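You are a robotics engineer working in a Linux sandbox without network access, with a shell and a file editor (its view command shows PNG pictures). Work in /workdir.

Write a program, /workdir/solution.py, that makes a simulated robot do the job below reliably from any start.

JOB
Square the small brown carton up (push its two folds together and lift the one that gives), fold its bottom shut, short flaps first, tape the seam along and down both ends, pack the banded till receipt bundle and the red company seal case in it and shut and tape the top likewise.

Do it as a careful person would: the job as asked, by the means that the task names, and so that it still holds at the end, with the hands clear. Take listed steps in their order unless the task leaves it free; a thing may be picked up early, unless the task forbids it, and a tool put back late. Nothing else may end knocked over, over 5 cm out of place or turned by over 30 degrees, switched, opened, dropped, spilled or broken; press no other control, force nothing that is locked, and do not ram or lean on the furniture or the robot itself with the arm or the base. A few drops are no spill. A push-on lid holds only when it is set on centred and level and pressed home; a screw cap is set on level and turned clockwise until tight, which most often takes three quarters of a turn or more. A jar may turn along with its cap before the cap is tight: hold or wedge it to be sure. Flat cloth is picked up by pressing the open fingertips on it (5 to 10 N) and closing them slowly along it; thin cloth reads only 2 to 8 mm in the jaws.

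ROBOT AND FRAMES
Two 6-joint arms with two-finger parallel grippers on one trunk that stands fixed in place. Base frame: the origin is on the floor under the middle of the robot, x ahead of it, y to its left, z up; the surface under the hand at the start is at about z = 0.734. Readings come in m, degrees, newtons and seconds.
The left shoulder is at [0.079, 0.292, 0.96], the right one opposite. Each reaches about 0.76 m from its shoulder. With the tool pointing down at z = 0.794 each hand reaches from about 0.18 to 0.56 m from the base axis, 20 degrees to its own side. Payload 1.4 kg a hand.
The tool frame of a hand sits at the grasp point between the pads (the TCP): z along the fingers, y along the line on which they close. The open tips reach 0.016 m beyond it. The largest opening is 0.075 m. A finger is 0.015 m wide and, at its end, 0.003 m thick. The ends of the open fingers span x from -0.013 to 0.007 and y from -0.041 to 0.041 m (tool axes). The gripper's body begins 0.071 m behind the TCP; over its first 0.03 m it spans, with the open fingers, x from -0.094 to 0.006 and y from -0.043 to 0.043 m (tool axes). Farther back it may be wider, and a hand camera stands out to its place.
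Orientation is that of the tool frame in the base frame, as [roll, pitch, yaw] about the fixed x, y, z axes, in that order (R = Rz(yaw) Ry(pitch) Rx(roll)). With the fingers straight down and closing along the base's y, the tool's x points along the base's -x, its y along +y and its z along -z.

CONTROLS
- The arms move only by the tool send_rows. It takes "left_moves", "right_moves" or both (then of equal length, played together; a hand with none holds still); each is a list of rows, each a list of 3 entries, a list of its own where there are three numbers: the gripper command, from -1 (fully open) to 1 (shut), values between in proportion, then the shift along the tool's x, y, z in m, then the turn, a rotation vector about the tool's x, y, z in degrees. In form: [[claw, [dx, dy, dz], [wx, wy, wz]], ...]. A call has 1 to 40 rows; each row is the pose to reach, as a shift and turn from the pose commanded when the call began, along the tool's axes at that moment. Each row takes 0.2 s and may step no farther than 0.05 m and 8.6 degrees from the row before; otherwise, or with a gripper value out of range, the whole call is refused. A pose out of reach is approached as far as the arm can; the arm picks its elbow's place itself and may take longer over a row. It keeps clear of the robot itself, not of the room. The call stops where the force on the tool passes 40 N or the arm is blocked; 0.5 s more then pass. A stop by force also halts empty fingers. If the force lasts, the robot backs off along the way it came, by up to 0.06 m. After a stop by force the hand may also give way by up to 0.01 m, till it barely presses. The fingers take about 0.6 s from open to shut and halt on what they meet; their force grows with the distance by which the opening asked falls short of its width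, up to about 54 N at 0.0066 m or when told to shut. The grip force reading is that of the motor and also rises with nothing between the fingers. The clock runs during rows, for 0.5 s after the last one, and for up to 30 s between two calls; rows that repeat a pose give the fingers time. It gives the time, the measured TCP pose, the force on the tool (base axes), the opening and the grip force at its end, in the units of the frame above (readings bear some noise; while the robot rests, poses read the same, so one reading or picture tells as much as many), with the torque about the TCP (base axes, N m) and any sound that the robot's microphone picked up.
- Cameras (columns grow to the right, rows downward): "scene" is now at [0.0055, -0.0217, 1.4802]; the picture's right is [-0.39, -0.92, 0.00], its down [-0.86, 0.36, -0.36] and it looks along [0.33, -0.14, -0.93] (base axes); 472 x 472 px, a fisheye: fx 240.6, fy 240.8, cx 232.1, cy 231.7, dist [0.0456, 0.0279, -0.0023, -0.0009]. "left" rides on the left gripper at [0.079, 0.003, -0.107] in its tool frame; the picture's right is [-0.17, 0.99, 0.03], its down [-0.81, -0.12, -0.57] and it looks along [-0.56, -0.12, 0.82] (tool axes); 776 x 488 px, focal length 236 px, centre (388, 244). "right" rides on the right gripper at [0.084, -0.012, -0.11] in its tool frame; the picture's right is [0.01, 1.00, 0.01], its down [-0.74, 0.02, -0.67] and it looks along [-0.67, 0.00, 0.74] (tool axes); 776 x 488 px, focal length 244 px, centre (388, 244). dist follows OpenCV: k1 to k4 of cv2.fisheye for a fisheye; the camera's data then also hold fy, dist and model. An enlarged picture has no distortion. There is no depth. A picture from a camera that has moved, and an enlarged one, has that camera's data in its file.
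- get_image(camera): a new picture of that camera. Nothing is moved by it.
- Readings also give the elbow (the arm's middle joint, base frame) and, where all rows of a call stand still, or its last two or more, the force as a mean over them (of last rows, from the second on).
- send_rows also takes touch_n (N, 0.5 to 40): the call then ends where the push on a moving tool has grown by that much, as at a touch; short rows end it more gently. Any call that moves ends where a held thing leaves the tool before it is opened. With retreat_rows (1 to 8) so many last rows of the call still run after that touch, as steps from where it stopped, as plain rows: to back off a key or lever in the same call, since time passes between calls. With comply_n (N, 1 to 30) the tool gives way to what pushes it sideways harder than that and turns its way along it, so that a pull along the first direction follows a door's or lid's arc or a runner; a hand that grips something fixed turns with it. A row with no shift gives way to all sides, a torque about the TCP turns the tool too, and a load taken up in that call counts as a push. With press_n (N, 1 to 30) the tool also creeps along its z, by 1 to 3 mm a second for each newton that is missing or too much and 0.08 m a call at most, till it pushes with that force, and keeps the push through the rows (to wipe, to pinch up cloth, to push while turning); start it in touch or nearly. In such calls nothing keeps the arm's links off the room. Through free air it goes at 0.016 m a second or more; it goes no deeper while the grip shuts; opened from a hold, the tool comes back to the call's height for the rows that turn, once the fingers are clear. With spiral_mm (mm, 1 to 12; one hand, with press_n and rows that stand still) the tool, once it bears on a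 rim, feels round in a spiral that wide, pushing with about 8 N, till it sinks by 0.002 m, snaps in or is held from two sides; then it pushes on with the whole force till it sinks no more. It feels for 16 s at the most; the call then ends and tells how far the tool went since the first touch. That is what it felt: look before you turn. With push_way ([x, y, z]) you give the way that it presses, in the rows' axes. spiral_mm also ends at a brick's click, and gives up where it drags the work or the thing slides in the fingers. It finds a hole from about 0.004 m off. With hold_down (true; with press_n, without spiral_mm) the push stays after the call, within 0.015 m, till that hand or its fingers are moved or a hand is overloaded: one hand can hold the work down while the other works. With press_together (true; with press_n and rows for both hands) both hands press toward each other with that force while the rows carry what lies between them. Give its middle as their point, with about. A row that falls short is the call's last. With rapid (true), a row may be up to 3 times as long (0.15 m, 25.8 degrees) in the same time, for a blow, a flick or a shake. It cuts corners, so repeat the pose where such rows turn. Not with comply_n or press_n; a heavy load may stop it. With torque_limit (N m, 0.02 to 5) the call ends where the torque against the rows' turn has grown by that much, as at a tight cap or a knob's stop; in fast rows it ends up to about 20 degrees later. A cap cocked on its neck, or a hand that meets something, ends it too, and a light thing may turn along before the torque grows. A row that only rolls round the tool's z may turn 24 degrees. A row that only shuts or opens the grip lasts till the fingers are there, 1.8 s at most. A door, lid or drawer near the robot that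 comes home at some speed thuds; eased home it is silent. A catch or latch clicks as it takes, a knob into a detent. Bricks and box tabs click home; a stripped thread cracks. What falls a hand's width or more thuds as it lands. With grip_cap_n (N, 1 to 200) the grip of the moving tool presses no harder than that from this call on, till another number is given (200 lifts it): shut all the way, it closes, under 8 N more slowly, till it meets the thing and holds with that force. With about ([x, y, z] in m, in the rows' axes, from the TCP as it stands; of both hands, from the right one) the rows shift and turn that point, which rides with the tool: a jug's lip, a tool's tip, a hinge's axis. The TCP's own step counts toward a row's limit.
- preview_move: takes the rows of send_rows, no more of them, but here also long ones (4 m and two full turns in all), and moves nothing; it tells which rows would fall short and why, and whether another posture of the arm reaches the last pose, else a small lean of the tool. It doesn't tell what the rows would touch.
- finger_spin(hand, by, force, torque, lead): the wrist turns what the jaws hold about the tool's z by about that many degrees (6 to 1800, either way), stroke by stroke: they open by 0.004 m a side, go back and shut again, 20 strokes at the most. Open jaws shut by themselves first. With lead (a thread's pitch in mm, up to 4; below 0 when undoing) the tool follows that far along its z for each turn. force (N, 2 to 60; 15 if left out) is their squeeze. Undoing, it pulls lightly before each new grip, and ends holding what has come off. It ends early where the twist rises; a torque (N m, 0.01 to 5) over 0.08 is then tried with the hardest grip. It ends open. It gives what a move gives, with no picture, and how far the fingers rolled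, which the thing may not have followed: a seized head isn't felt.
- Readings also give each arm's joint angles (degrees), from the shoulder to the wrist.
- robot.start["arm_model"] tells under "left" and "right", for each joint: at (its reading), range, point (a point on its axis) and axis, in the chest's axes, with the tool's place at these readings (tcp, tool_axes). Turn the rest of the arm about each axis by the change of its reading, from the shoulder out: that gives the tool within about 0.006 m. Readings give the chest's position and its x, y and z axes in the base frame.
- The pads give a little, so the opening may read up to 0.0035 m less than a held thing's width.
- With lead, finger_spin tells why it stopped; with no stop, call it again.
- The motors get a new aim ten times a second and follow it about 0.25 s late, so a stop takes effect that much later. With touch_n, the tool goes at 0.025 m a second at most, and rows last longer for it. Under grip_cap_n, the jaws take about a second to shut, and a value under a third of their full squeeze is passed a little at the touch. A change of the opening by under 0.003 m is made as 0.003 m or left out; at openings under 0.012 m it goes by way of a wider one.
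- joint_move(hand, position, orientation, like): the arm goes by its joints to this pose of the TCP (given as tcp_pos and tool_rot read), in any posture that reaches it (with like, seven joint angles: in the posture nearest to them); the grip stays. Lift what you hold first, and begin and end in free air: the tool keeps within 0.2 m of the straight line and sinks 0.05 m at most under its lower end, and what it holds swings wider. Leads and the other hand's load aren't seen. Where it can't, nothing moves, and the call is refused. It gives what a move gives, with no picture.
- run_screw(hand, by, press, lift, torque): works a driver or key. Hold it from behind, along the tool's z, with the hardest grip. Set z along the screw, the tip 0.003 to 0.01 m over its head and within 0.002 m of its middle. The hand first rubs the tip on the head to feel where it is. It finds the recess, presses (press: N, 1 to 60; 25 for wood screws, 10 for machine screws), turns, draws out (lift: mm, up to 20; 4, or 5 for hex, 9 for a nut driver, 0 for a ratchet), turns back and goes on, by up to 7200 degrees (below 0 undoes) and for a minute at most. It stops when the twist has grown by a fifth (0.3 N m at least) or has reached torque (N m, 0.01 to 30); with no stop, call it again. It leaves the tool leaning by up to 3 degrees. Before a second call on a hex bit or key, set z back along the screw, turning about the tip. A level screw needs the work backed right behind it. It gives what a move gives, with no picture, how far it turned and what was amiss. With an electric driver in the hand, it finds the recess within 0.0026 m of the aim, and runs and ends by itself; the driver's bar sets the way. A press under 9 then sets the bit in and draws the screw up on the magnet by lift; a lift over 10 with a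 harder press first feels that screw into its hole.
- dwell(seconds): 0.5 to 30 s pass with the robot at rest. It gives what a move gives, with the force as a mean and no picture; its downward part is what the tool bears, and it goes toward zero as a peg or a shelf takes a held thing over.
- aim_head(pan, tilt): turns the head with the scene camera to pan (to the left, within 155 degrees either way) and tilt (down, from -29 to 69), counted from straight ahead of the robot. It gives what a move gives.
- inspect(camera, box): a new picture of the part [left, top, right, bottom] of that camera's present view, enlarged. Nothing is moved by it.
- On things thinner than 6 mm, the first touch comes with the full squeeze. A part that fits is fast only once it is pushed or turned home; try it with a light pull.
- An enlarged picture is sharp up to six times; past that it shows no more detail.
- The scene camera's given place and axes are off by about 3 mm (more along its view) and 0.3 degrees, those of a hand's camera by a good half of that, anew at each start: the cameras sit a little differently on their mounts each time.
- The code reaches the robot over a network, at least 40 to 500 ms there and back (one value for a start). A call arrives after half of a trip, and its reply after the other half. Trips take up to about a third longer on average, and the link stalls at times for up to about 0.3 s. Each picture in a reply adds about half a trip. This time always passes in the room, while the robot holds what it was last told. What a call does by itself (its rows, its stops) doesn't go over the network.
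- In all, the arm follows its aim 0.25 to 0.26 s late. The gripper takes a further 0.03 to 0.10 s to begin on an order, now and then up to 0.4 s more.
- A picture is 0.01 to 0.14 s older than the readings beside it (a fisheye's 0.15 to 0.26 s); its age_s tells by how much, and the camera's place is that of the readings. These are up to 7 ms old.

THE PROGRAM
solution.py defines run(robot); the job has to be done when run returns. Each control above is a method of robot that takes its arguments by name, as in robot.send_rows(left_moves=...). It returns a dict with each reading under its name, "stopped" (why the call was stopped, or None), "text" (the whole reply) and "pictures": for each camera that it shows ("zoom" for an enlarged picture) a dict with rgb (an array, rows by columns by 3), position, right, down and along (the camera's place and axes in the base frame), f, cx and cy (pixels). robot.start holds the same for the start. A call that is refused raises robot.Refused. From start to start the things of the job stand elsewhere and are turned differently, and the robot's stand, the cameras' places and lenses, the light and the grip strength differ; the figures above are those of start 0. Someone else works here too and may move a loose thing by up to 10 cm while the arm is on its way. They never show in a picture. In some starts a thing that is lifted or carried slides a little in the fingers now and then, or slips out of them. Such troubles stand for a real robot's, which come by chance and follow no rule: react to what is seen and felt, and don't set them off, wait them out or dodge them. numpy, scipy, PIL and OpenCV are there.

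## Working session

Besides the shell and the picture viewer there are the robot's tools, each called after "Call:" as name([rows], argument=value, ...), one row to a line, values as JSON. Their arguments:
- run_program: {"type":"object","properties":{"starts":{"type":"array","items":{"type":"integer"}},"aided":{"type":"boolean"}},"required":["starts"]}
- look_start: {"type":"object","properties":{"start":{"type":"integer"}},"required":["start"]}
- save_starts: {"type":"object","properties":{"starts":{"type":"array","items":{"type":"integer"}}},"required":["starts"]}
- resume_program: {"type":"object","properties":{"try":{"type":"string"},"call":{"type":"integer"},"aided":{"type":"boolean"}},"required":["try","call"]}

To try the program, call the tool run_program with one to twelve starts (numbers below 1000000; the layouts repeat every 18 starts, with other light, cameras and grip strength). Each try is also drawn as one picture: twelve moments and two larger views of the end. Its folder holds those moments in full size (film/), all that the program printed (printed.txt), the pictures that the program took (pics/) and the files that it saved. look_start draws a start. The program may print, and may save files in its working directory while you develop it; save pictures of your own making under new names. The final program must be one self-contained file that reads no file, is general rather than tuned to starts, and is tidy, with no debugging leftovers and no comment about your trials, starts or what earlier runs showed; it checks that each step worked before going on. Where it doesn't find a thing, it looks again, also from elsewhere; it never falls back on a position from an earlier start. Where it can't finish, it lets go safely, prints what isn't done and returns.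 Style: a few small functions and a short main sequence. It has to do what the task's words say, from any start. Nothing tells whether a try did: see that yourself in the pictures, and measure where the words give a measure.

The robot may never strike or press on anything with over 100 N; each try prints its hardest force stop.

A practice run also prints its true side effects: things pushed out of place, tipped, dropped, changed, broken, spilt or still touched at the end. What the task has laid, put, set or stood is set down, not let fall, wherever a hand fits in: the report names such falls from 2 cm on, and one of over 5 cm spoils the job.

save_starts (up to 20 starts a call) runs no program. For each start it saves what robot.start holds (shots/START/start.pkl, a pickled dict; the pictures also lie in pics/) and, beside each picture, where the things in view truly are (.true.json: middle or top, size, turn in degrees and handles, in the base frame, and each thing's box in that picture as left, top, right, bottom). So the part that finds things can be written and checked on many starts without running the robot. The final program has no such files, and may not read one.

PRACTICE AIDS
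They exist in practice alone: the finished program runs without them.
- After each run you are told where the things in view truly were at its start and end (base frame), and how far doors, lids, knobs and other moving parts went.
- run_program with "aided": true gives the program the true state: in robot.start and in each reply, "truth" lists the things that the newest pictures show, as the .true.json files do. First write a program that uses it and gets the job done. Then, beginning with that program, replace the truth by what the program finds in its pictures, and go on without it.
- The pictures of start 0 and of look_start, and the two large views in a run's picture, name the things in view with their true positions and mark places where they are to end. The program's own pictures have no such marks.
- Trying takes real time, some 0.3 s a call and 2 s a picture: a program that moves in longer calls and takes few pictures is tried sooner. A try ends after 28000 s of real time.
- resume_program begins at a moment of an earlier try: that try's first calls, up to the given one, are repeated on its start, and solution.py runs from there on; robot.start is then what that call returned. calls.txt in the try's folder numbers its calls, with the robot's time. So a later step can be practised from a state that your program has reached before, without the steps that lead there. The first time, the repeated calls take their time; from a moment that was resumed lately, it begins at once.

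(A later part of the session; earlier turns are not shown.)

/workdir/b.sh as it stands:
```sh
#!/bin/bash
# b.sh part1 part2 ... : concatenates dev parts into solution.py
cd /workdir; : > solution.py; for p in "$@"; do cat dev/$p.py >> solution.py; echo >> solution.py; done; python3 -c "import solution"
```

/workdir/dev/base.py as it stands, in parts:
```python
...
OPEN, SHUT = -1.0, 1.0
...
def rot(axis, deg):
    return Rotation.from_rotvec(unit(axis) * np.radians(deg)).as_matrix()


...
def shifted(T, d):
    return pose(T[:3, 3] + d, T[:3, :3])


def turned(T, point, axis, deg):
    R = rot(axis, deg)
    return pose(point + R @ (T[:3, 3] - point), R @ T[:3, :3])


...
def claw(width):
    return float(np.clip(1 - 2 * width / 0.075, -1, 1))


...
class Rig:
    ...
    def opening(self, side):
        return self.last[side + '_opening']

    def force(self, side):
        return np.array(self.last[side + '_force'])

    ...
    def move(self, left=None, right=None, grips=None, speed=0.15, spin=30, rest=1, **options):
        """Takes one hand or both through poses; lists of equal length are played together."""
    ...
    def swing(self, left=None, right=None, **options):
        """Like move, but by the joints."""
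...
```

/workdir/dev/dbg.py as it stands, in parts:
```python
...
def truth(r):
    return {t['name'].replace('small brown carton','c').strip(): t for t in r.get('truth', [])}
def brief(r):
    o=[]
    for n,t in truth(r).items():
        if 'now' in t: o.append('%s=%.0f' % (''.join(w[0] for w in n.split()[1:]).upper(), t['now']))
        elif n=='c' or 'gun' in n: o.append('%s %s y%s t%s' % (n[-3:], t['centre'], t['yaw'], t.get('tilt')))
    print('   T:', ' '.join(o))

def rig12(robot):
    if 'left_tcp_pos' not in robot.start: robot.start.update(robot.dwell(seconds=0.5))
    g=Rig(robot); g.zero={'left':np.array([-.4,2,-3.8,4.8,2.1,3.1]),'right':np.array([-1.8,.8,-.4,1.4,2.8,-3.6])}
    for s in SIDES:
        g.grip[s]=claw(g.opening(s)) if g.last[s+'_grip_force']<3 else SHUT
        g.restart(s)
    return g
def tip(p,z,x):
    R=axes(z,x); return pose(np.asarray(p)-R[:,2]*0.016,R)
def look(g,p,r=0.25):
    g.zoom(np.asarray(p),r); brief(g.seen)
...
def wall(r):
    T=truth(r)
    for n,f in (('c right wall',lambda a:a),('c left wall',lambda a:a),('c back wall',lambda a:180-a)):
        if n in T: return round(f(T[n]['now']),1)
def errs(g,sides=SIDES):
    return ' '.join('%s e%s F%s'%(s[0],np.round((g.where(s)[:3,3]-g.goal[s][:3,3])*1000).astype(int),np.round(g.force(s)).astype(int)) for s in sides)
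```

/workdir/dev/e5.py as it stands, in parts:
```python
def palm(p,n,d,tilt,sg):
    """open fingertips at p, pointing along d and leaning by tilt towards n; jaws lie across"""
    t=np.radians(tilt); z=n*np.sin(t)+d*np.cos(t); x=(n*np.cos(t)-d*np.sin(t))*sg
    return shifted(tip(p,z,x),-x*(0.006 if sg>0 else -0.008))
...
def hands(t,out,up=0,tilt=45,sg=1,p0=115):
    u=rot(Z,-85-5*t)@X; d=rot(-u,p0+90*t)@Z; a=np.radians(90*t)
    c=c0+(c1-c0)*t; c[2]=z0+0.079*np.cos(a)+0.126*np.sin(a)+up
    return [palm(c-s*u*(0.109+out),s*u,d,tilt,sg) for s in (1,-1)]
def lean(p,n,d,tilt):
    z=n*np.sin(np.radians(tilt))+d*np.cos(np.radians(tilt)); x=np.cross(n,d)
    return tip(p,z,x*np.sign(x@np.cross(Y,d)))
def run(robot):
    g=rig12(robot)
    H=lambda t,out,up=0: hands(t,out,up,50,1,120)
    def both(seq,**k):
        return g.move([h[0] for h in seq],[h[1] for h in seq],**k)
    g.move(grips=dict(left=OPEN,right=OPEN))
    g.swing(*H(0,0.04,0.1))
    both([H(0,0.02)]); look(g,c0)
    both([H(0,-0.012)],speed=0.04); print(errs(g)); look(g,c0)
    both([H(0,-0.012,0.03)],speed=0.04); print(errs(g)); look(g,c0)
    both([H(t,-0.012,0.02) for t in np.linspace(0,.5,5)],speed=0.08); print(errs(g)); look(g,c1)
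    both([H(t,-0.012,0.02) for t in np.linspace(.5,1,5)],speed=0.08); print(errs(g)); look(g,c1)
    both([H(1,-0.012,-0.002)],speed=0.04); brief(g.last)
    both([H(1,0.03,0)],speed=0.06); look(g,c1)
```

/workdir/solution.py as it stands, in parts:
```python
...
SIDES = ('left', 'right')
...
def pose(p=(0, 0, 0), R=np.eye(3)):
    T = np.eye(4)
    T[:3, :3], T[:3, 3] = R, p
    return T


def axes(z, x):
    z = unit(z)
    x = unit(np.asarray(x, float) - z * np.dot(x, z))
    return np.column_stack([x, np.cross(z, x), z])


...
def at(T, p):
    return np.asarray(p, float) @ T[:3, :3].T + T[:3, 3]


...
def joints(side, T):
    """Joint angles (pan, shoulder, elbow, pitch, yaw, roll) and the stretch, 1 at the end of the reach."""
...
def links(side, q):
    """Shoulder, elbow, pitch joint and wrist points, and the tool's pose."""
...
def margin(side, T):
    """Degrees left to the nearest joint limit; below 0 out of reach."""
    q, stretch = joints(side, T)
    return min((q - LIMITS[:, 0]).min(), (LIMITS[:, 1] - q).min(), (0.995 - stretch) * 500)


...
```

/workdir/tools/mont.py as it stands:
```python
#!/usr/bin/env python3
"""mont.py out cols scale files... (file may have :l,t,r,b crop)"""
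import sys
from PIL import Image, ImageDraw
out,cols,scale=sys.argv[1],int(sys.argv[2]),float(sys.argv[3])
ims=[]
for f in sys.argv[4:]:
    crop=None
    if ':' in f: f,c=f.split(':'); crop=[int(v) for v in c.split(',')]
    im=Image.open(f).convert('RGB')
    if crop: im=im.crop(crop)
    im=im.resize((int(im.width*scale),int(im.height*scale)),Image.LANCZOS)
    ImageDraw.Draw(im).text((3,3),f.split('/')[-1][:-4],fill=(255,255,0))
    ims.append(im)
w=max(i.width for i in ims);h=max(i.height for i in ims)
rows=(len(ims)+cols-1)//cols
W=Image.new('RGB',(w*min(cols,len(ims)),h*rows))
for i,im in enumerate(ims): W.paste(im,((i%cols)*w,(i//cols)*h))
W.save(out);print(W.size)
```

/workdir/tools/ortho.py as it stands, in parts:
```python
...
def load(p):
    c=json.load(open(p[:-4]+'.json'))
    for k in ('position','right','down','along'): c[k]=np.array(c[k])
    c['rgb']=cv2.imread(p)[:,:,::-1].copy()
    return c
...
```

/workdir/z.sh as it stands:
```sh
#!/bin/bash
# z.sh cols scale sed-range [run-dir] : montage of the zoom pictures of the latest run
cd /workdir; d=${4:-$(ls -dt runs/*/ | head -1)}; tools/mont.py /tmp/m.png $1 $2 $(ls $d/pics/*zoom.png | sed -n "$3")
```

View /tmp/m.png

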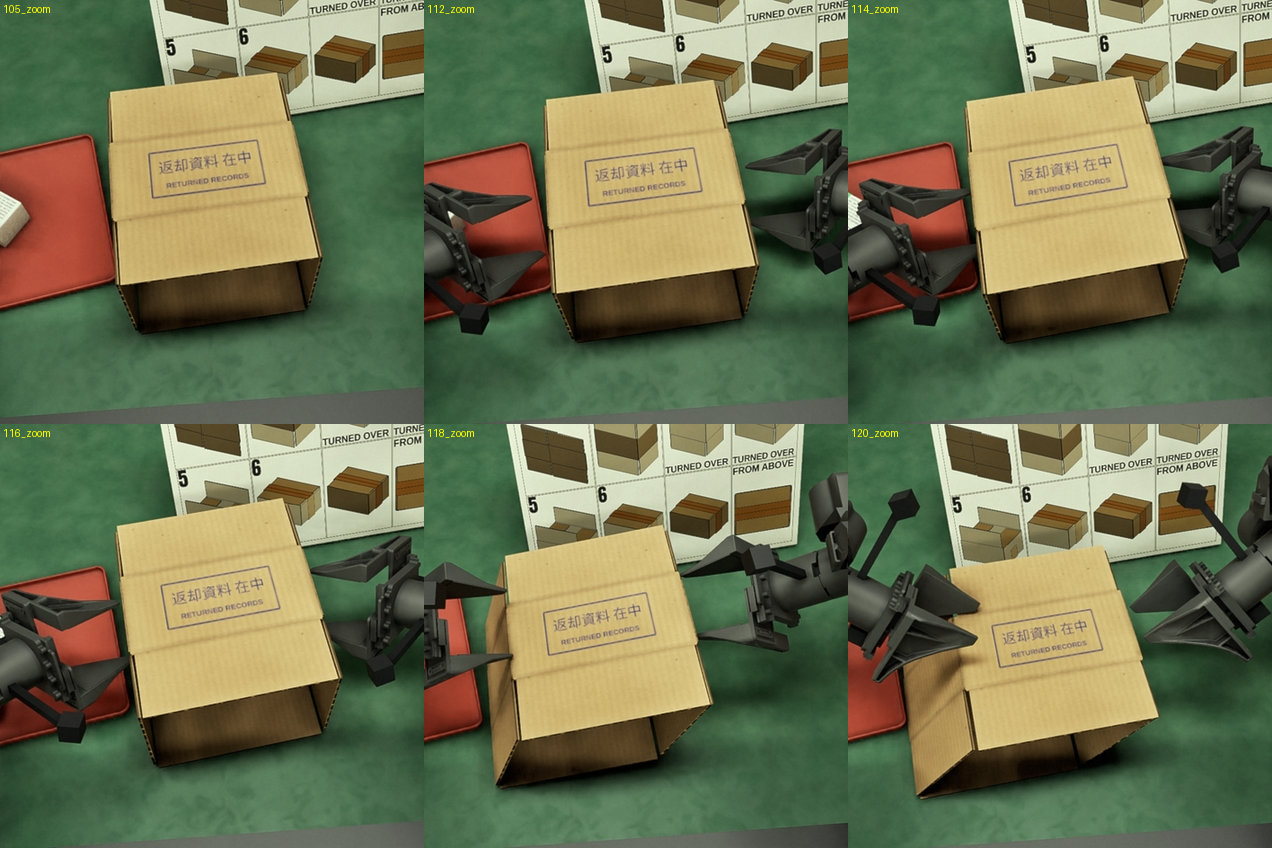

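```bash
cd /workdir && python3 - <<'E'
s=open('dev/e5.py').read()
i=s.index('def run')
open('dev/e5.py','w').write(s[:i]+'''def run(robot):
    g=rig12(robot)
    H=lambda t,out,up=0: hands(t,out,up,70,1,122)
    def both(seq,**k):
        return g.move([h[0] for h in seq],[h[1] for h in seq],**k)
    g.move(grips=dict(left=OPEN,right=OPEN))
    g.swing(*H(0,0.04,0.1))
    both([H(0,0.02,0.01)]); look(g,c0)
    for d in (-0.01,0.008,0.016,0.024,0.032):
        both([H(0,-d,0.01)],speed=0.04); print(d,errs(g))
        both([H(0,-d,0.04)],speed=0.04,rest=4); print(errs(g),g.force('left'),g.force('right')); look(g,c0)
        both([H(0,-d,0.01)],speed=0.04,rest=4); print(errs(g),g.force('left'),g.force('right'))
        both([H(0,0.02,0.01)],speed=0.04)
''')
E
./b.sh base dbg e5
```

```text
(no output)
```

Call:
resume_program(try="013_start12", call=79, aided=true)

```text
start 12: the program ran to its end; ended at 361 s after 32 calls; force stops 0; side effects: the hand isn't clear of returns bundle; picture: runs/016_start12/film.png
truly, at the start (base frame, m): small brown carton middle [0.396, 0.0, 0.738], turned -90.0 degrees; banded till receipt bundle middle [0.459, 0.316, 0.761], turned 58.0 degrees; small brown carton inside top [0.352, 0.0, 0.815], turned -90.0 degrees; red company seal case middle [0.366, 0.337, 0.755], turned 81.0 degrees; red tape gun middle [0.381, -0.451, 0.765], turned 17.0 degrees; small brown carton right wall middle [0.397, -0.18, 0.741], turned to 2.0 degrees (shut 90.0, open 0.0); small brown carton right bottom flap middle [0.312, -0.18, 0.741], turned to -0.0 degrees (shut 90.0, open 0.0); small brown carton right top flap middle [0.482, -0.18, 0.741], turned to -0.0 degrees (shut 90.0, open 0.0); small brown carton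 back wall middle [0.397, -0.15, 0.747], turned to 178.0 degrees (shut 90.0, open 0.0); small brown carton back bottom flap middle [0.308, -0.15, 0.747], turned to 0.0 degrees (shut 90.0, open 0.0); small brown carton back top flap middle [0.486, -0.149, 0.747], turned to 0.0 degrees (shut 90.0, open 0.0); outgoing goods tray middle [0.437, 0.282, 0.742], turned 104.0 degrees
truly, at the end (base frame, m): small brown carton middle [0.426, 0.042, 0.738], turned -77.0 degrees; banded till receipt bundle middle [0.461, 0.334, 0.761], turned 57.0 degrees; small brown carton inside top [0.383, 0.032, 0.815], turned -77.0 degrees; red company seal case middle [0.369, 0.356, 0.755], turned 80.0 degrees; small brown carton left wall middle [0.405, 0.134, 0.814], turned to 80.1 degrees (shut 90.0, open 0.0); small brown carton right wall middle [0.453, -0.074, 0.814], turned to 80.1 degrees (shut 90.0, open 0.0); small brown carton right bottom flap middle [0.37, -0.093, 0.814], turned to 1.4 degrees (shut 90.0, open 0.0); small brown carton left bottom flap middle [0.322, 0.114, 0.814], turned to 0.5 degrees (shut 90.0, open 0.0); small brown carton left top flap middle [0.488, 0.152, 0.814], turned to 1.5 degrees (shut 90.0, open 0.0); small brown carton right top flap middle [0.536, -0.055, 0.813], turned to -0.1 degrees (shut 90.0, open 0.0); small brown carton back wall middle [0.432, 0.017, 0.89], turned to 99.9 degrees (shut 90.0, open 0.0); small brown carton back bottom flap middle [0.345, -0.003, 0.889], turned to 0.1 degrees (shut 90.0, open 0.0); outgoing goods tray middle [0.439, 0.301, 0.742], turned 102.0 degrees; small brown carton front bottom flap middle [0.34, 0.022, 0.739], turned to 1.2 degrees (shut 90.0, open 0.0); small brown carton front top flap middle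 [0.513, 0.062, 0.738], turned to 0.0 degrees (shut 90.0, open 0.0); small brown carton back top flap middle [0.519, 0.037, 0.889], turned to 0.1 degrees (shut 90.0, open 0.0)
truly, parts that move: small brown carton right wall turns from 90 (shut) to 0 (open) degrees: 2 at the start, 2 to 89.1 on the way, 80.1 at the end; small brown carton right bottom flap turns from 90 (shut) to 0 (open) degrees: -0 at the start, -0.1 to 5.3 on the way, 1.4 at the end; small brown carton right top flap turns from 90 (shut) to 0 (open) degrees: -0 at the start, -0.1 to -0 on the way, -0.1 at the end; small brown carton back wall turns from 90 (shut) to 0 (open) degrees: 178 at the start, 90.9 to 178 on the way, 99.9 at the end; small brown carton back bottom flap turns from 90 (shut) to 0 (open) degrees: 0 at the start, 0 to 0.1 on the way, 0.1 at the end; small brown carton back top flap turns from 90 (shut) to 0 (open) degrees: 0 at the start, 0 to 0.1 on the way, 0.1 at the end; small brown carton left wall turns from 90 (shut) to 0 (open) degrees: 88.9 at the start, 64.2 to 89.2 on the way, 80.1 at the end; small brown carton left top flap turns from 90 (shut) to 0 (open) degrees: 1.3 at the start, 0.4 to 4.3 on the way, 1.5 at the end
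   T: c [0.412, 0.023, 0.738] y-85.0 t0 RW=89 LW=89 RTF=-0 LBF=0 RBF=-0 LTF=1 BW=91 BTF=0 BBF=0 FTF=0 FBF=0
-0.01 l e[3 1 0] F[1 4 4] r e[0 0 0] F[ 1 -3  4]
l e[-1 -1 -1] F[ 3 -1 -8] r e[ 0  0 -2] F[ 6  1 -7] [ 3.1 -0.7 -7.7] [ 5.8  1.1 -6.7]
   T: c [0.412, 0.023, 0.738] y-85.0 t0 RW=89 LW=89 RTF=-0 LBF=0 RBF=-0 LTF=1 BW=91 BTF=0 BBF=0 FTF=0 FBF=0
l e[3 0 0] F[-2  2  6] r e[ 1  0 -2] F[-4 -2  5] [-1.8  2.2  6.2] [-4.  -2.3  4.9]
0.008 l e[4 8 0] F[0 9 5] r e[ 5 -9 -3] F[ 3 -8  3]
l e[ 1  7 -3] F[ 2  5 -8] r e[ 8 -9 -2] F[ 6 -4 -6] [ 1.8  5.  -7.9] [ 5.8 -4.5 -6.3]
   T: c [0.416, 0.026, 0.765] y-82.0 t1 RW=87 LW=87 LBF=0 RBF=-0 RTF=-0 LTF=1 BW=93 BBF=0 BTF=0 FBF=0 FTF=0
l e[ 4  7 -1] F[-5  9  6] r e[10 -9 -1] F[-3 -8  6] [-4.6  9.3  6.4] [-2.7 -8.3  5.6]
0.016 l e[ 7 15  0] F[ 0 14  5] r e[ 10 -15   1] F[  3 -12   4]
l e[ 2 13 -5] F[ 1 10 -8] r e[ 16 -16  -4] F[ 7 -8 -6] [ 0.7  9.5 -8. ] [ 7.1 -8.5 -6.1]
   T: c [0.428, 0.031, 0.761] y-78.0 t1 LW=85 RW=85 RBF=-0 LBF=0 LTF=1 RTF=-0 BW=95 BBF=0 BTF=0 FBF=0 FTF=0
l e[ 5 12  0] F[-6 12  7] r e[ 22 -16   1] F[ -3 -11   7] [-5.7 11.7  7.2] [ -3.  -10.7   6.7]
0.024 l e[ 7 20 -1] F[-5 18  6] r e[ 21 -23  -1] F[  2 -15   4]
l e[ 1 16 -6] F[-1 14 -8] r e[ 27 -24  -6] F[  7 -12  -8] [-0.6 13.8 -8.4] [  7.2 -12.1  -7.8]
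   T: c [0.438, 0.039, 0.76] y-72.0 t0 LW=80 RW=80 RBF=-0 LBF=0 LTF=1 RTF=-0 BW=100 BBF=0 FBF=0 FTF=0 BTF=0
l e[ 0  7 -2] F[-4  9  6] r e[ 28 -16  -2] F[ 0 -7  5] [-4.5  9.2  5.9] [-0.5 -7.2  4.6]
0.032 l e[ 7 26  1] F[-5 22  7] r e[ 26 -31   2] F[  3 -20   6]
l e[ 9 23 -8] F[-1 16 -8] r e[ 34 -33  -5] F[  9 -16  -7] [-0.6 15.6 -7.9] [  8.8 -16.1  -6.8]
   T: c [0.442, 0.039, 0.753] y-70.0 t6 LW=79 RBF=5 RW=79 LBF=0 LTF=4 RTF=-0 BW=101 BBF=0 FBF=1 BTF=0 FTF=0
l e[ 7 18  1] F[-6 16  9] r e[ 39 -30  -1] F[ -1 -15   5] [-5.8 15.6  8.8] [ -0.9 -14.8   5.2]
```

```bash
cd /workdir && ./z.sh 3 0.9 '4,6p'
```

```text
(1272, 424)
```

View /tmp/m.png

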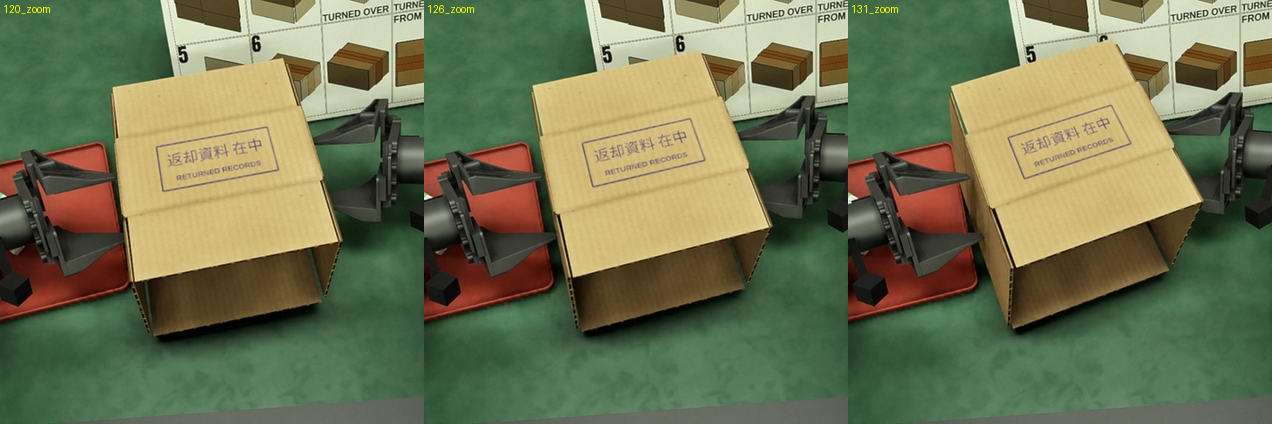

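```bash
cd /workdir && python3 - <<'E'
s=open('dev/e5.py').read()
i=s.index('def run')
open('dev/e5.py','w').write(s[:i]+'''def run(robot):
    g=rig12(robot)
    def both(seq,**k):
        return g.move([h[0] for h in seq],[h[1] for h in seq],**k)
    H=lambda t,out,up=0: hands(t,out,up,70,1,122)
    g.move(grips=dict(left=OPEN,right=OPEN))
    g.swing(*H(0,0.04,0.1))
    both([H(0,0.02,0.02)]); look(g,c0)
    both([H(0,-.008,0.02),H(0,-.008,0.04)]+[[shifted(T,[0,-.1,dz]) for T in H(0,o,0.04)] for dz,o in ((0,-.008),(-.02,-.008),(-.02,.03))],speed=0.05); brief(g.last)
    for sg,tilt in ((1,70),(1,60),(1,50),(1,40),(0,30),(0,45),(0,60),(0,75),(-1,75),(-1,60),(-1,50)):
        c=truth(g.last)['c']; u=rot(Z,c['yaw'])@X; d=rot(-u,125)@Z; w=wall(g.last); p=np.array(c['centre'])+Z*0.077+u*0.077/np.tan(np.radians(w))
        H=lambda out,up=0: [palm(p+Z*up-s*u*(0.109+out),s*u,d,tilt,sg) if sg else lean(p+Z*up-s*u*(0.109+out),s*u,d,tilt) for s in (1,-1)]
        k=OPEN if sg else SHUT
        both([H(0.04)],grips=dict(left=k,right=k))
        both([H(0.01),H(-0.008),H(-0.008,0.03)],speed=0.04); c2=truth(g.last)['c']; print(sg,tilt,errs(g),c2['centre'],c2['tilt'],wall(g.last))
        both([H(-0.008),H(0.04)],speed=0.04)
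''')
E
./b.sh base dbg e5
```

```text
(no output)
```

Call:
resume_program(try="013_start12", call=79, aided=true)

```text
start 12: the program ran to its end; ended at 417 s after 49 calls; force stops 4, the hardest at 60 N; side effects: none; picture: runs/017_start12/film.png
truly, at the start (base frame, m): small brown carton middle [0.396, 0.0, 0.738], turned -90.0 degrees; banded till receipt bundle middle [0.459, 0.316, 0.761], turned 58.0 degrees; small brown carton inside top [0.352, 0.0, 0.815], turned -90.0 degrees; red company seal case middle [0.366, 0.337, 0.755], turned 81.0 degrees; red tape gun middle [0.381, -0.451, 0.765], turned 17.0 degrees; small brown carton right wall middle [0.397, -0.18, 0.741], turned to 2.0 degrees (shut 90.0, open 0.0); small brown carton right bottom flap middle [0.312, -0.18, 0.741], turned to -0.0 degrees (shut 90.0, open 0.0); small brown carton right top flap middle [0.482, -0.18, 0.741], turned to -0.0 degrees (shut 90.0, open 0.0); small brown carton back wall middle [0.397, -0.15, 0.747], turned to 178.0 degrees (shut 90.0, open 0.0); small brown carton back bottom flap middle [0.308, -0.15, 0.747], turned to 0.0 degrees (shut 90.0, open 0.0); small brown carton back top flap middle [0.486, -0.149, 0.747], turned to 0.0 degrees (shut 90.0, open 0.0); outgoing goods tray middle [0.437, 0.282, 0.742], turned 104.0 degrees
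truly, at the end (base frame, m): small brown carton middle [0.432, -0.017, 0.738], turned -69.0 degrees; banded till receipt bundle middle [0.449, 0.32, 0.761], turned 54.0 degrees; red company seal case middle [0.358, 0.348, 0.755], turned 77.0 degrees; small brown carton right wall middle [0.473, -0.12, 0.815], turned to 86.8 degrees (shut 90.0, open 0.0); small brown carton left wall middle [0.394, 0.078, 0.815], turned to 86.8 degrees (shut 90.0, open 0.0); small brown carton left bottom flap middle [0.316, 0.047, 0.815], turned to 1.4 degrees (shut 90.0, open 0.0); small brown carton right bottom flap middle [0.393, -0.151, 0.815], turned to 1.4 degrees (shut 90.0, open 0.0); small brown carton right top flap middle [0.552, -0.089, 0.815], turned to -0.1 degrees (shut 90.0, open 0.0); small brown carton left top flap middle [0.474, 0.109, 0.815], turned to 1.3 degrees (shut 90.0, open 0.0); outgoing goods tray middle [0.425, 0.288, 0.742], turned 99.0 degrees; small brown carton back wall middle [0.435, -0.025, 0.892], turned to 93.2 degrees (shut 90.0, open 0.0); small brown carton front bottom flap middle [0.349, -0.05, 0.738], turned to 0.3 degrees (shut 90.0, open 0.0); small brown carton back bottom flap middle [0.352, -0.057, 0.891], turned to 0.1 degrees (shut 90.0, open 0.0); small brown carton back top flap middle [0.518, 0.008, 0.891], turned to 0.1 degrees (shut 90.0, open 0.0); small brown carton front top flap middle [0.515, 0.015, 0.738], turned to 0.6 degrees (shut 90.0, open 0.0); carton leaflet middle [0.707, -0.122, 0.869], turned -80.0 degrees
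truly, parts that move: small brown carton right wall turns from 90 (shut) to 0 (open) degrees: 2 at the start, 2 to 88.9 on the way, 86.8 at the end; small brown carton right bottom flap turns from 90 (shut) to 0 (open) degrees: -0 at the start, -0.1 to 3.2 on the way, 1.4 at the end; small brown carton right top flap turns from 90 (shut) to 0 (open) degrees: -0 at the start, -0.1 to -0 on the way, -0.1 at the end; small brown carton back wall turns from 90 (shut) to 0 (open) degrees: 178 at the start, 91.1 to 178 on the way, 93.2 at the end; small brown carton back bottom flap turns from 90 (shut) to 0 (open) degrees: 0 at the start, 0 to 0.1 on the way, 0.1 at the end; small brown carton back top flap turns from 90 (shut) to 0 (open) degrees: 0 at the start, 0 to 0.1 on the way, 0.1 at the end; small brown carton left wall turns from 90 (shut) to 0 (open) degrees: 88.9 at the start, 84.3 to 88.9 on the way, 86.8 at the end; small brown carton left top flap turns from 90 (shut) to 0 (open) degrees: 1.3 at the start, 1.3 to 1.3 on the way, 1.3 at the end
   T: c [0.412, 0.023, 0.738] y-85.0 t0 RW=89 LW=89 RTF=-0 LBF=0 RBF=-0 LTF=1 BW=91 BTF=0 BBF=0 FTF=0 FBF=0
   T: c [0.42, -0.072, 0.738] y-83.0 t0 RW=89 LW=89 LBF=0 RBF=-0 RTF=-0 LTF=1 BW=91 BBF=0 BTF=0 FBF=0 FTF=0 gun [0.381, -0.451, 0.765] y17.0 t0
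1 70 l e[ 1  6 -5] F[ 2  4 -9] r e[ 2 -6 -1] F[ 5 -7 -6] [0.414, -0.068, 0.757] 1 87.3
1 60 l e[ 0  6 -7] F[ 0  4 -9] r e[ 4 -6 -3] F[ 6 -5 -5] [0.428, -0.062, 0.738] 0 87.4
1 50 l e[-1  5 -3] F[ 3  2 -8] r e[ 4 -6 -1] F[ 7 -4 -6] [0.439, -0.059, 0.738] 0 88.1
1 40 l e[ 1  5 -3] F[ 3  1 -7] r e[ 4 -5 -4] F[ 6 -2 -6] [0.44, -0.052, 0.738] 0 87.2
0 30 l e[2 5 0] F[ 1  3 -6] r e[ 5 -7 -1] F[-1 -3 -5] [0.441, -0.049, 0.741] 2 87.0
0 45 l e[ 4  5 -1] F[-1  4 -6] r e[ 6 -7 -4] F[ 0 -2 -5] [0.441, -0.042, 0.738] 0 87.2
0 60 l e[-2  6 -4] F[ 3  3 -7] r e[ 4 -5 -4] F[ 0 -2 -5] [0.437, -0.032, 0.738] 0 85.9
0 75 l e[-12   5 -28] F[ 3  2 -8] r e[ 93  -1 -49] F[ 2 -1 -2] [0.437, -0.033, 0.738] 0 85.5
   !! stopped in row 9 (left hand): the force on the tool passed its limit at 55 N (the readings are from after the stop); the commanded pose is now the measured one
   !! stopped in row 10 (left hand): the force on the tool passed its limit at 60 N (the readings are from after the stop); the commanded pose is now the measured one
-1 75 l e[0 0 0] F[0 0 3] r e[0 0 0] F[-1  1 -1] [0.437, -0.033, 0.738] 0 85.5
   !! stopped in row 7 (left hand): the force on the tool passed its limit at 57 N (the readings are from after the stop); the commanded pose is now the measured one
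   !! stopped in row 4 (left hand): the force on the tool passed its limit at 40 N (the readings are from after the stop); the commanded pose is now the measured one
-1 60 l e[-1  0  0] F[-2  1 -8] r e[0 0 0] F[1 0 0] [0.437, -0.033, 0.738] 0 85.5
-1 50 l e[2 5 2] F[ 3  0 -8] r e[ 1 -5 -2] F[ 1 -2 -6] [0.427, -0.023, 0.75] 5 87.4
```

```bash
cd /workdir
cat >> dev/dbg.py <<'E'
def hand_pts(side,T,op=0.075):
    """spheres x,y,z,r"""
    P=[]
    for sy in (1,-1):
        o=op/2
        for z,x0,w in ((.016,-.008,.002),(0,-.019,.0045),(-.015,-.03,.007),(-.03,-.04,.013),(-.05,-.06,.022),(-.065,-.094,.026)):
            P+=[(.006,sy*(o+min(w,.008)),z,0),(x0,sy*(o+min(w,.008)),z,0),((x0+.006)/2,sy*(o+w),z,0)]
        P+=[(x,sy*.045,z,0) for x in (.006,-.044,-.094) for z in (-.071,-.1)]
    P+=[(-.0445,0,z,.029) for z in (-.12,-.14,-.166)]+[(.084,0,-.122,.016),(.04,0,-.115,.008)]
    P=np.array(P,float); P[:,:3]=at(T,P[:,:3])
    s,e,p,w=links(side,joints(side,T)[0])[0]
    A=[(*(p+(w-p)*t),.035) for t in (0,.5,1)]+[(*(e+(p-e)*t),.035) for t in (0,.25,.5,.75)]+[(*(s+(e-s)*t),.04) for t in (.5,.75)]
    return np.vstack([P,A])
def low(side,T,op=0.075):
    P=hand_pts(side,T,op); return (P[:,2]-P[:,3]).min()
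E
./b.sh base dbg e5; python3 - <<'E'
from solution import *
import solution as S
S.c0=np.array([0.41,-0.07,z0+0.079])
for sg in (1,-1):
  for tilt in (70,80,90):
    for p0 in (100,110,120,130):
      print(sg,tilt,p0,[[round(margin(s,hands(t,0,0.02,tilt,sg,p0)[i])) for t in (0,.5,1)] for i,s in enumerate(SIDES)],[round((low('left',hands(t,0,0.0,tilt,sg,p0)[0])-z0)*1000) for t in (0,.5,1)], np.round(joints('left',hands(0,0,0.02,tilt,sg,p0)[0])[0]))
E
```

```text
1 70 100 [[-10, 4, -2], [3, 14, 22]] [13, 65, 53] [-14.  59. 135. -98. -52. -95.]
1 70 110 [[-3, 0, -3], [5, 16, 17]] [13, 66, 48] [ -14.   56.  136.  -91.  -52. -100.]
1 70 120 [[4, -3, -3], [8, 19, 9]] [6, 69, 46] [ -14.   54.  136.  -84.  -53. -105.]
1 70 130 [[8, -7, -2], [11, 20, 2]] [2, 75, 46] [ -13.   52.  136.  -76.  -54. -110.]
1 80 100 [[-6, -5, -24], [-16, 8, 13]] [10, 50, 35] [-12.  61. 127. -94. -63. -96.]
1 80 110 [[-2, -11, -30], [-1, 10, 9]] [7, 49, 31] [ -12.   61.  127.  -90.  -63. -103.]
1 80 120 [[1, -17, -36], [6, 11, 4]] [-3, 52, 30] [ -12.   60.  128.  -87.  -64. -109.]
1 80 130 [[2, -24, -42], [7, 8, -1]] [-10, 57, 32] [ -12.   60.  128.  -83.  -64. -116.]
1 90 100 [[-4, -27, -52], [-48, -37, -22]] [8, 37, 20] [ -11.   65.  118.  -92.  -74. -100.]
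1 90 110 [[-6, -37, -42], [-47, -35, -20]] [2, 35, 16] [ -12.   66.  117.  -94.  -73. -110.]
1 90 120 [[-7, -47, -32], [-46, -32, -18]] [-10, 37, 17] [ -12.   68.  117.  -95.  -73. -120.]
1 90 130 [[-12, -57, -22], [-44, -30, -17]] [-20, 41, 20] [ -12.   69.  118.  -97.  -73. -130.]
-1 70 100 [[-25, 31, 20], [5, 1, 16]] [27, 97, 71] [ -26.   57.  150. -113.  -39.   83.]
-1 70 110 [[-15, 33, 18], [-7, 2, 11]] [36, 93, 73] [ -25.   50.  151. -103.  -41.   77.]
-1 70 120 [[-4, 30, 15], [-12, 3, 1]] [38, 91, 76] [-24.  43. 152. -92. -42.  71.]
-1 70 130 [[8, 27, 13], [-13, 5, -9]] [38, 90, 80] [-23.  37. 151. -80. -45.  65.]
-1 80 100 [[-22, 24, 13], [-2, -41, -3]] [25, 74, 44] [ -20.   58.  145. -110.  -55.   83.]
-1 80 110 [[-16, 22, 11], [-22, -33, 0]] [33, 69, 47] [ -20.   54.  146. -104.  -56.   75.]
-1 80 120 [[-9, 20, 9], [-40, -27, -7]] [30, 65, 52] [-19.  49. 147. -97. -57.  68.]
-1 80 130 [[-1, 18, 7], [-54, -20, -14]] [20, 63, 59] [-19.  45. 146. -89. -58.  61.]
-1 90 100 [[-21, 0, 3], [-25, -33, -52]] [23, 54, 19] [ -16.   60.  139. -109.  -69.   80.]
-1 90 110 [[-19, 2, 4], [-25, -37, -42]] [30, 46, 24] [ -16.   58.  139. -107.  -69.   70.]
-1 90 120 [[-18, 4, 5], [-26, -47, -35]] [17, 40, 30] [ -16.   57.  139. -106.  -69.   60.]
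-1 90 130 [[-16, 5, 5], [-28, -57, -36]] [4, 37, 40] [ -16.   55.  139. -104.  -69.   50.]
```

```bash
cd /workdir && cat > /tmp/t.py <<'E'
from solution import *
def pinch(c0,c1,yaw,t,p0,p1,h=0.0,up=0.0):
    u=rot(Z,yaw)@X; v=np.cross(Z,u); R=rot(-u,90*t); a=np.radians(90*t)
    c=np.array([*(np.array(c0)+(np.array(c1)-c0)*t),z0+0.079*np.cos(a)+0.126*np.sin(a)+up])
    d=rot(-u,p0+(p1-p0)*t)@Z
    return [pose(c+R@(-v*0.115+Z*h)-s*u*0.107,axes(d,np.cross(-u,d))) for s in (1,-1)]
for x in (.36,.42,.5,.56):
  for y in (0,-.1):
    for p0,p1 in ((110,200),(120,210),(130,200),(140,190)):
        H=[pinch((x,y),(x-.06,y),-90,t,p0,p1) for t in (0,.5,1)]
        print(x,y,p0,p1,[[round(margin(s,h[i])) for h in H] for i,s in enumerate(SIDES)],np.round(links('left',joints('left',H[0][0])[0])[0][3],3))
E
PYTHONPATH=. python3 /tmp/t.py; python3 - <<'E'
import json,glob,numpy as np
for s in range(18):
    d={}
    for f in glob.glob(f'/workdir/shots/{s}/pics/*.true.json')+glob.glob(f'/workdir/shots/{s}/*.true.json'):
        j=json.load(open(f)); j=j if isinstance(j,list) else j.get('things',j)
        for t in j: d[t['name']]=t
    o=[]
    for n in ('small brown carton','carton leaflet','outgoing goods tray','red tape gun'):
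        t=d.get(n); o.append('%s %s'%(t['centre'][:2],t['yaw']) if t else '-')
    print(s,' | '.join(o))
E
```

```text
0 [0.494, -0.112] -79.0 | - | [0.558, 0.192] -117.0 | [0.486, -0.45] 31.0
1 [0.546, -0.217] -94.0 | - | - | -
2 [0.314, -0.157] -108.0 | [0.661, -0.278] -82.0 | [0.411, 0.165] 88.0 | -
3 [0.455, -0.065] -75.0 | [0.778, -0.192] -92.0 | [0.541, 0.24] -66.0 | -
4 [0.373, -0.175] -82.0 | [0.715, -0.232] -86.0 | [0.393, 0.135] -87.0 | [0.458, -0.557] -27.0
5 [0.416, -0.154] -97.0 | [0.722, -0.216] -82.0 | [0.442, 0.223] -46.0 | [0.472, -0.57] -24.0
6 [0.521, -0.214] -116.0 | - | - | -
7 [0.475, -0.127] -95.0 | - | - | -
8 [0.522, -0.103] -100.0 | - | - | [0.561, -0.521] -3.0
9 [0.395, -0.159] -100.0 | - | [0.407, 0.217] 91.0 | -
10 [0.433, 0.038] -107.0 | - | [0.503, 0.307] 83.0 | -
11 [0.516, -0.062] -95.0 | - | - | [0.595, -0.471] 5.0
12 [0.396, 0.0] -90.0 | - | [0.437, 0.282] 104.0 | [0.381, -0.451] 17.0
13 [0.501, -0.122] -102.0 | - | [0.482, 0.189] -61.0 | -
14 [0.408, -0.127] -98.0 | [0.702, -0.152] -80.0 | [0.489, 0.218] -172.0 | [0.533, -0.516] -6.0
15 [0.493, -0.146] -100.0 | - | - | [0.533, -0.576] 13.0
16 [0.387, -0.13] -79.0 | [0.686, -0.171] -96.0 | [0.406, 0.19] -84.0 | -
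17 - | - | - | [0.504, -0.649] -40.0Traceback (most recent call last):
  File "/tmp/t.py", line 1, in <module>
    from solution import *
  File "/workdir/solution.py", line 2, in <module>
    import cv2
ModuleNotFoundError: No module named 'cv2'
```

```bash
cd /workdir && echo $PYTHONPATH; python3 - < /tmp/t.py
```

```text
0.36 0 110 200 [[13, 32, -7], [13, 32, -7]] [0.104 0.107 0.914]
0.36 0 120 210 [[16, 26, -16], [16, 26, -16]] [0.123 0.107 0.937]
0.36 0 130 200 [[20, 26, -7], [20, 26, -7]] [0.146 0.107 0.956]
0.36 0 140 190 [[25, 26, 2], [25, 26, 2]] [0.172 0.107 0.971]
0.36 -0.1 110 200 [[20, 28, -17], [-13, 33, -4]] [0.104 0.007 0.914]
0.36 -0.1 120 210 [[30, 22, -36], [-8, 27, -12]] [0.123 0.007 0.937]
0.36 -0.1 130 200 [[41, 22, -17], [-1, 27, -4]] [0.146 0.007 0.956]
0.36 -0.1 140 190 [[48, 22, -6], [6, 27, 4]] [0.172 0.007 0.971]
0.42 0 110 200 [[13, 36, -19], [13, 36, -19]] [0.164 0.107 0.914]
0.42 0 120 210 [[18, 27, -39], [18, 27, -39]] [0.183 0.107 0.937]
0.42 0 130 200 [[24, 27, -19], [24, 27, -19]] [0.206 0.107 0.956]
0.42 0 140 190 [[31, 27, -6], [31, 27, -6]] [0.232 0.107 0.971]
0.42 -0.1 110 200 [[26, 30, -31], [-11, 39, -12]] [0.164 0.007 0.914]
0.42 -0.1 120 210 [[35, 21, -49], [-2, 30, -24]] [0.183 0.007 0.937]
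0.42 -0.1 130 200 [[45, 21, -31], [6, 30, -12]] [0.206 0.007 0.956]
0.42 -0.1 140 190 [[53, 21, -24], [15, 30, -1]] [0.232 0.007 0.971]
0.5 0 110 200 [[22, 37, -52], [22, 37, -52]] [0.244 0.107 0.914]
0.5 0 120 210 [[28, 25, -73], [28, 25, -73]] [0.263 0.107 0.937]
0.5 0 130 200 [[35, 25, -52], [35, 25, -52]] [0.286 0.107 0.956]
0.5 0 140 190 [[43, 25, -28], [43, 25, -28]] [0.312 0.107 0.971]
0.5 -0.1 110 200 [[35, 28, -91], [5, 41, -33]] [0.244 0.007 0.914]
0.5 -0.1 120 210 [[43, 15, -111], [13, 29, -49]] [0.263 0.007 0.937]
0.5 -0.1 130 200 [[51, 15, -91], [21, 29, -33]] [0.286 0.007 0.956]
0.5 -0.1 140 190 [[59, 15, -68], [30, 29, -26]] [0.312 0.007 0.971]
0.56 0 110 200 [[28, 34, -102], [28, 34, -102]] [0.304 0.107 0.914]
0.56 0 120 210 [[38, 19, -125], [38, 19, -125]] [0.323 0.107 0.937]
0.56 0 130 200 [[46, 19, -102], [46, 19, -102]] [0.346 0.107 0.956]
0.56 0 140 190 [[56, 19, -77], [56, 19, -77]] [0.372 0.107 0.971]
0.56 -0.1 110 200 [[42, 23, -138], [15, 40, -80]] [0.304 0.007 0.914]
0.56 -0.1 120 210 [[48, 0, -160], [26, 25, -103]] [0.323 0.007 0.937]
0.56 -0.1 130 200 [[55, 0, -138], [34, 25, -80]] [0.346 0.007 0.956]
0.56 -0.1 140 190 [[62, 0, -114], [44, 25, -54]] [0.372 0.007 0.971]
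```

```bash
cd /workdir && cat > dev/e6.py <<'E'
z0=0.736
def lean(p,n,d,tilt):
    z=n*np.sin(np.radians(tilt))+d*np.cos(np.radians(tilt)); x=np.cross(n,d)
    return tip(p,z,x*np.sign(x@np.cross(Y,d)))
def run(robot):
    g=rig12(robot)
    c0=np.array([.412,.023]); c1=np.array([.34,-.04])
    def H(t,back=0,up=0):
        u=rot(Z,-85-5*t)@X; v=np.cross(Z,u); R=rot(-u,90*t); a=np.radians(90*t)
        c=np.array([*(c0+(c1-c0)*t),z0+0.079*np.cos(a)+0.126*np.sin(a)+up])
        d=rot(-u,116+80*t)@Z
        return [pose(c+R@(-v*(0.113+back))-s*u*0.107,axes(d,np.cross(-u,d))) for s in (1,-1)]
    def both(seq,**k):
        print([round(min(margin(s,h[i]) for h in seq)) for i,s in enumerate(SIDES)],end=' ')
        return g.move([h[0] for h in seq],[h[1] for h in seq],**k)
    g.move(grips=dict(left=claw(.03),right=claw(.03)))
    g.swing(*[turned(T,T[:3,3],Y,30) for T in H(0,0.04,0.14)])
    both([[turned(T,T[:3,3],Y,25) for T in H(0,0.04)],H(0)],speed=0.08); look(g,[.38,0,.85])
    g.move(grips=dict(left=SHUT,right=SHUT),rest=3); print(errs(g),g.opening('left'),g.opening('right')); look(g,[.38,0,.85])
    both([H(0,0,0.02)],speed=0.04); print(errs(g)); look(g,[.38,0,.85])
    both([H(t,0,0.02) for t in np.linspace(0,.5,5)],speed=0.08); print(errs(g)); look(g,[.38,0,.85])
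    both([H(t,0,0.02) for t in np.linspace(.5,1,5)],speed=0.08); print(errs(g)); look(g,[.38,0,.85])
    both([H(1,0,-0.003)],speed=0.04); brief(g.last)
    g.move(grips=dict(left=claw(.03),right=claw(.03)),rest=3)
    both([[turned(T,T[:3,3],Y,-25) for T in H(1,0.05)]],speed=0.06); look(g,[.38,0,.85])
E
./b.sh base dbg e6
```

```text
(no output)
```

Call:
resume_program(try="013_start12", call=79, aided=true)

```text
start 12: the program ran to its end; ended at 340 s after 25 calls; force stops 0; side effects: none; picture: runs/018_start12/film.png
truly, at the start (base frame, m): small brown carton middle [0.396, 0.0, 0.738], turned -90.0 degrees; banded till receipt bundle middle [0.459, 0.316, 0.761], turned 58.0 degrees; small brown carton inside top [0.352, 0.0, 0.815], turned -90.0 degrees; red company seal case middle [0.366, 0.337, 0.755], turned 81.0 degrees; red tape gun middle [0.381, -0.451, 0.765], turned 17.0 degrees; small brown carton right wall middle [0.397, -0.18, 0.741], turned to 2.0 degrees (shut 90.0, open 0.0); small brown carton right bottom flap middle [0.312, -0.18, 0.741], turned to -0.0 degrees (shut 90.0, open 0.0); small brown carton right top flap middle [0.482, -0.18, 0.741], turned to -0.0 degrees (shut 90.0, open 0.0); small brown carton back wall middle [0.397, -0.15, 0.747], turned to 178.0 degrees (shut 90.0, open 0.0); small brown carton back bottom flap middle [0.308, -0.15, 0.747], turned to 0.0 degrees (shut 90.0, open 0.0); small brown carton back top flap middle [0.486, -0.149, 0.747], turned to 0.0 degrees (shut 90.0, open 0.0); outgoing goods tray middle [0.437, 0.282, 0.742], turned 104.0 degrees
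truly, at the end (base frame, m): small brown carton middle [0.422, 0.025, 0.738], turned -87.0 degrees; banded till receipt bundle middle [0.462, 0.329, 0.761], turned 56.0 degrees; red company seal case middle [0.37, 0.353, 0.755], turned 80.0 degrees; small brown carton back bottom flap middle [0.334, 0.009, 0.891], turned to -0.0 degrees (shut 90.0, open 0.0); small brown carton back wall middle [0.423, 0.013, 0.891], turned to 94.7 degrees (shut 90.0, open 0.0); small brown carton left bottom flap middle [0.333, 0.122, 0.815], turned to 0.5 degrees (shut 90.0, open 0.0); small brown carton back top flap middle [0.511, 0.017, 0.891], turned to 0.1 degrees (shut 90.0, open 0.0); small brown carton right bottom flap middle [0.342, -0.091, 0.814], turned to -0.1 degrees (shut 90.0, open 0.0); small brown carton left wall middle [0.417, 0.126, 0.815], turned to 85.3 degrees (shut 90.0, open 0.0); small brown carton right wall middle [0.427, -0.088, 0.815], turned to 85.3 degrees (shut 90.0, open 0.0); small brown carton left top flap middle [0.502, 0.129, 0.815], turned to 1.3 degrees (shut 90.0, open 0.0); small brown carton front bottom flap middle [0.333, 0.021, 0.738], turned to 0.4 degrees (shut 90.0, open 0.0); small brown carton right top flap middle [0.512, -0.084, 0.814], turned to -0.1 degrees (shut 90.0, open 0.0); small brown carton front top flap middle [0.511, 0.029, 0.738], turned to 0.5 degrees (shut 90.0, open 0.0); outgoing goods tray middle [0.439, 0.296, 0.742], turned 101.0 degrees; red tape gun middle [0.381, -0.451, 0.765], turned 17.0 degrees
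truly, parts that move: small brown carton right wall turns from 90 (shut) to 0 (open) degrees: 2 at the start, 2 to 88.9 on the way, 85.3 at the end; small brown carton right bottom flap turns from 90 (shut) to 0 (open) degrees: -0 at the start, -0.1 to -0 on the way, -0.1 at the end; small brown carton right top flap turns from 90 (shut) to 0 (open) degrees: -0 at the start, -0.1 to -0 on the way, -0.1 at the end; small brown carton back wall turns from 90 (shut) to 0 (open) degrees: 178 at the start, 91.1 to 178 on the way, 94.7 at the end; small brown carton back bottom flap turns from 90 (shut) to 0 (open) degrees: 0 at the start, 0 to 0.1 on the way, -0 at the end; small brown carton back top flap turns from 90 (shut) to 0 (open) degrees: 0 at the start, 0 to 0.1 on the way, 0.1 at the end; small brown carton left wall turns from 90 (shut) to 0 (open) degrees: 88.9 at the start, 85.3 to 88.9 on the way, 85.3 at the end; small brown carton left top flap turns from 90 (shut) to 0 (open) degrees: 1.3 at the start, 1.3 to 1.3 on the way, 1.3 at the end
[16, 15]    !! left hand out of reach, approached as far as the arm can: row 8 (row 8: the arm would meet the robot's body; short by 0.013 m and 1.0 degrees)
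   T: c [0.412, 0.023, 0.738] y-85.0 t0 RBF=-0 LBF=0 BBF=0 RW=89 LW=89 FBF=0 BW=91 RTF=-0 LTF=1 BTF=0 FTF=0 gun [0.381, -0.451, 0.765] y17.0 t0
l e[1 1 0] F[ 0  2 -1] r e[ 1 -1  0] F[1 2 0] 0.0 0.0
   T: c [0.412, 0.023, 0.738] y-85.0 t0 RBF=-0 LBF=0 BBF=0 RW=89 LW=89 FBF=0 BW=91 RTF=-0 LTF=1 BTF=0 FTF=0 gun [0.381, -0.451, 0.765] y17.0 t0
[17, 16]    !! left hand out of reach, approached as far as the arm can: row 1 (row 1: the arm would meet the robot's body; short by 0.005 m and 3.0 degrees)
l e[0 0 0] F[ 1 -1  0] r e[0 0 0] F[1 0 0]
   T: c [0.412, 0.023, 0.738] y-85.0 t0 RBF=-0 LBF=0 BBF=0 RW=89 LW=89 FBF=0 BW=91 RTF=-0 LTF=1 BTF=0 FTF=0 gun [0.381, -0.451, 0.765] y17.0 t0
[17, 16]    !! left hand out of reach, approached as far as the arm can: row 1 (row 1: the arm would meet the robot's body; short by 0.009 m and 5.0 degrees)
l e[0 0 0] F[0 0 0] r e[0 0 0] F[0 0 1]
   T: c [0.412, 0.023, 0.738] y-85.0 t0 RBF=-0 LBF=0 BBF=0 RW=89 LW=89 FBF=0 BW=91 RTF=-0 LTF=1 BTF=0 FTF=0 gun [0.381, -0.451, 0.765] y17.0 t0
[-19, -11] l e[ 56 -33 -17] F[-11   5  -6] r e[ 39  15 -16] F[-10  -3  -5]
   T: c [0.422, 0.025, 0.738] y-87.0 t0 BW=95 BBF=-0 BTF=0 RBF=-0 RW=85 LW=85 LBF=0 LTF=1 RTF=-0 FBF=0 FTF=0
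[-12, -6]    T: c [0.422, 0.025, 0.738] y-87.0 t0 BBF=-0 BW=95 RBF=-0 BTF=0 LBF=0 LW=85 RW=85 LTF=1 RTF=-0 FBF=0 FTF=0
[3, 8]    T: c [0.422, 0.025, 0.738] y-87.0 t0 BBF=-0 BW=95 LBF=0 BTF=0 RBF=-0 LW=85 RW=85 LTF=1 FBF=0 RTF=-0 FTF=0 gun [0.381, -0.451, 0.765] y17.0 t0
```

```bash
cd /workdir && ./z.sh 3 0.9 '2,7p'
```

```text
(1272, 848)
```

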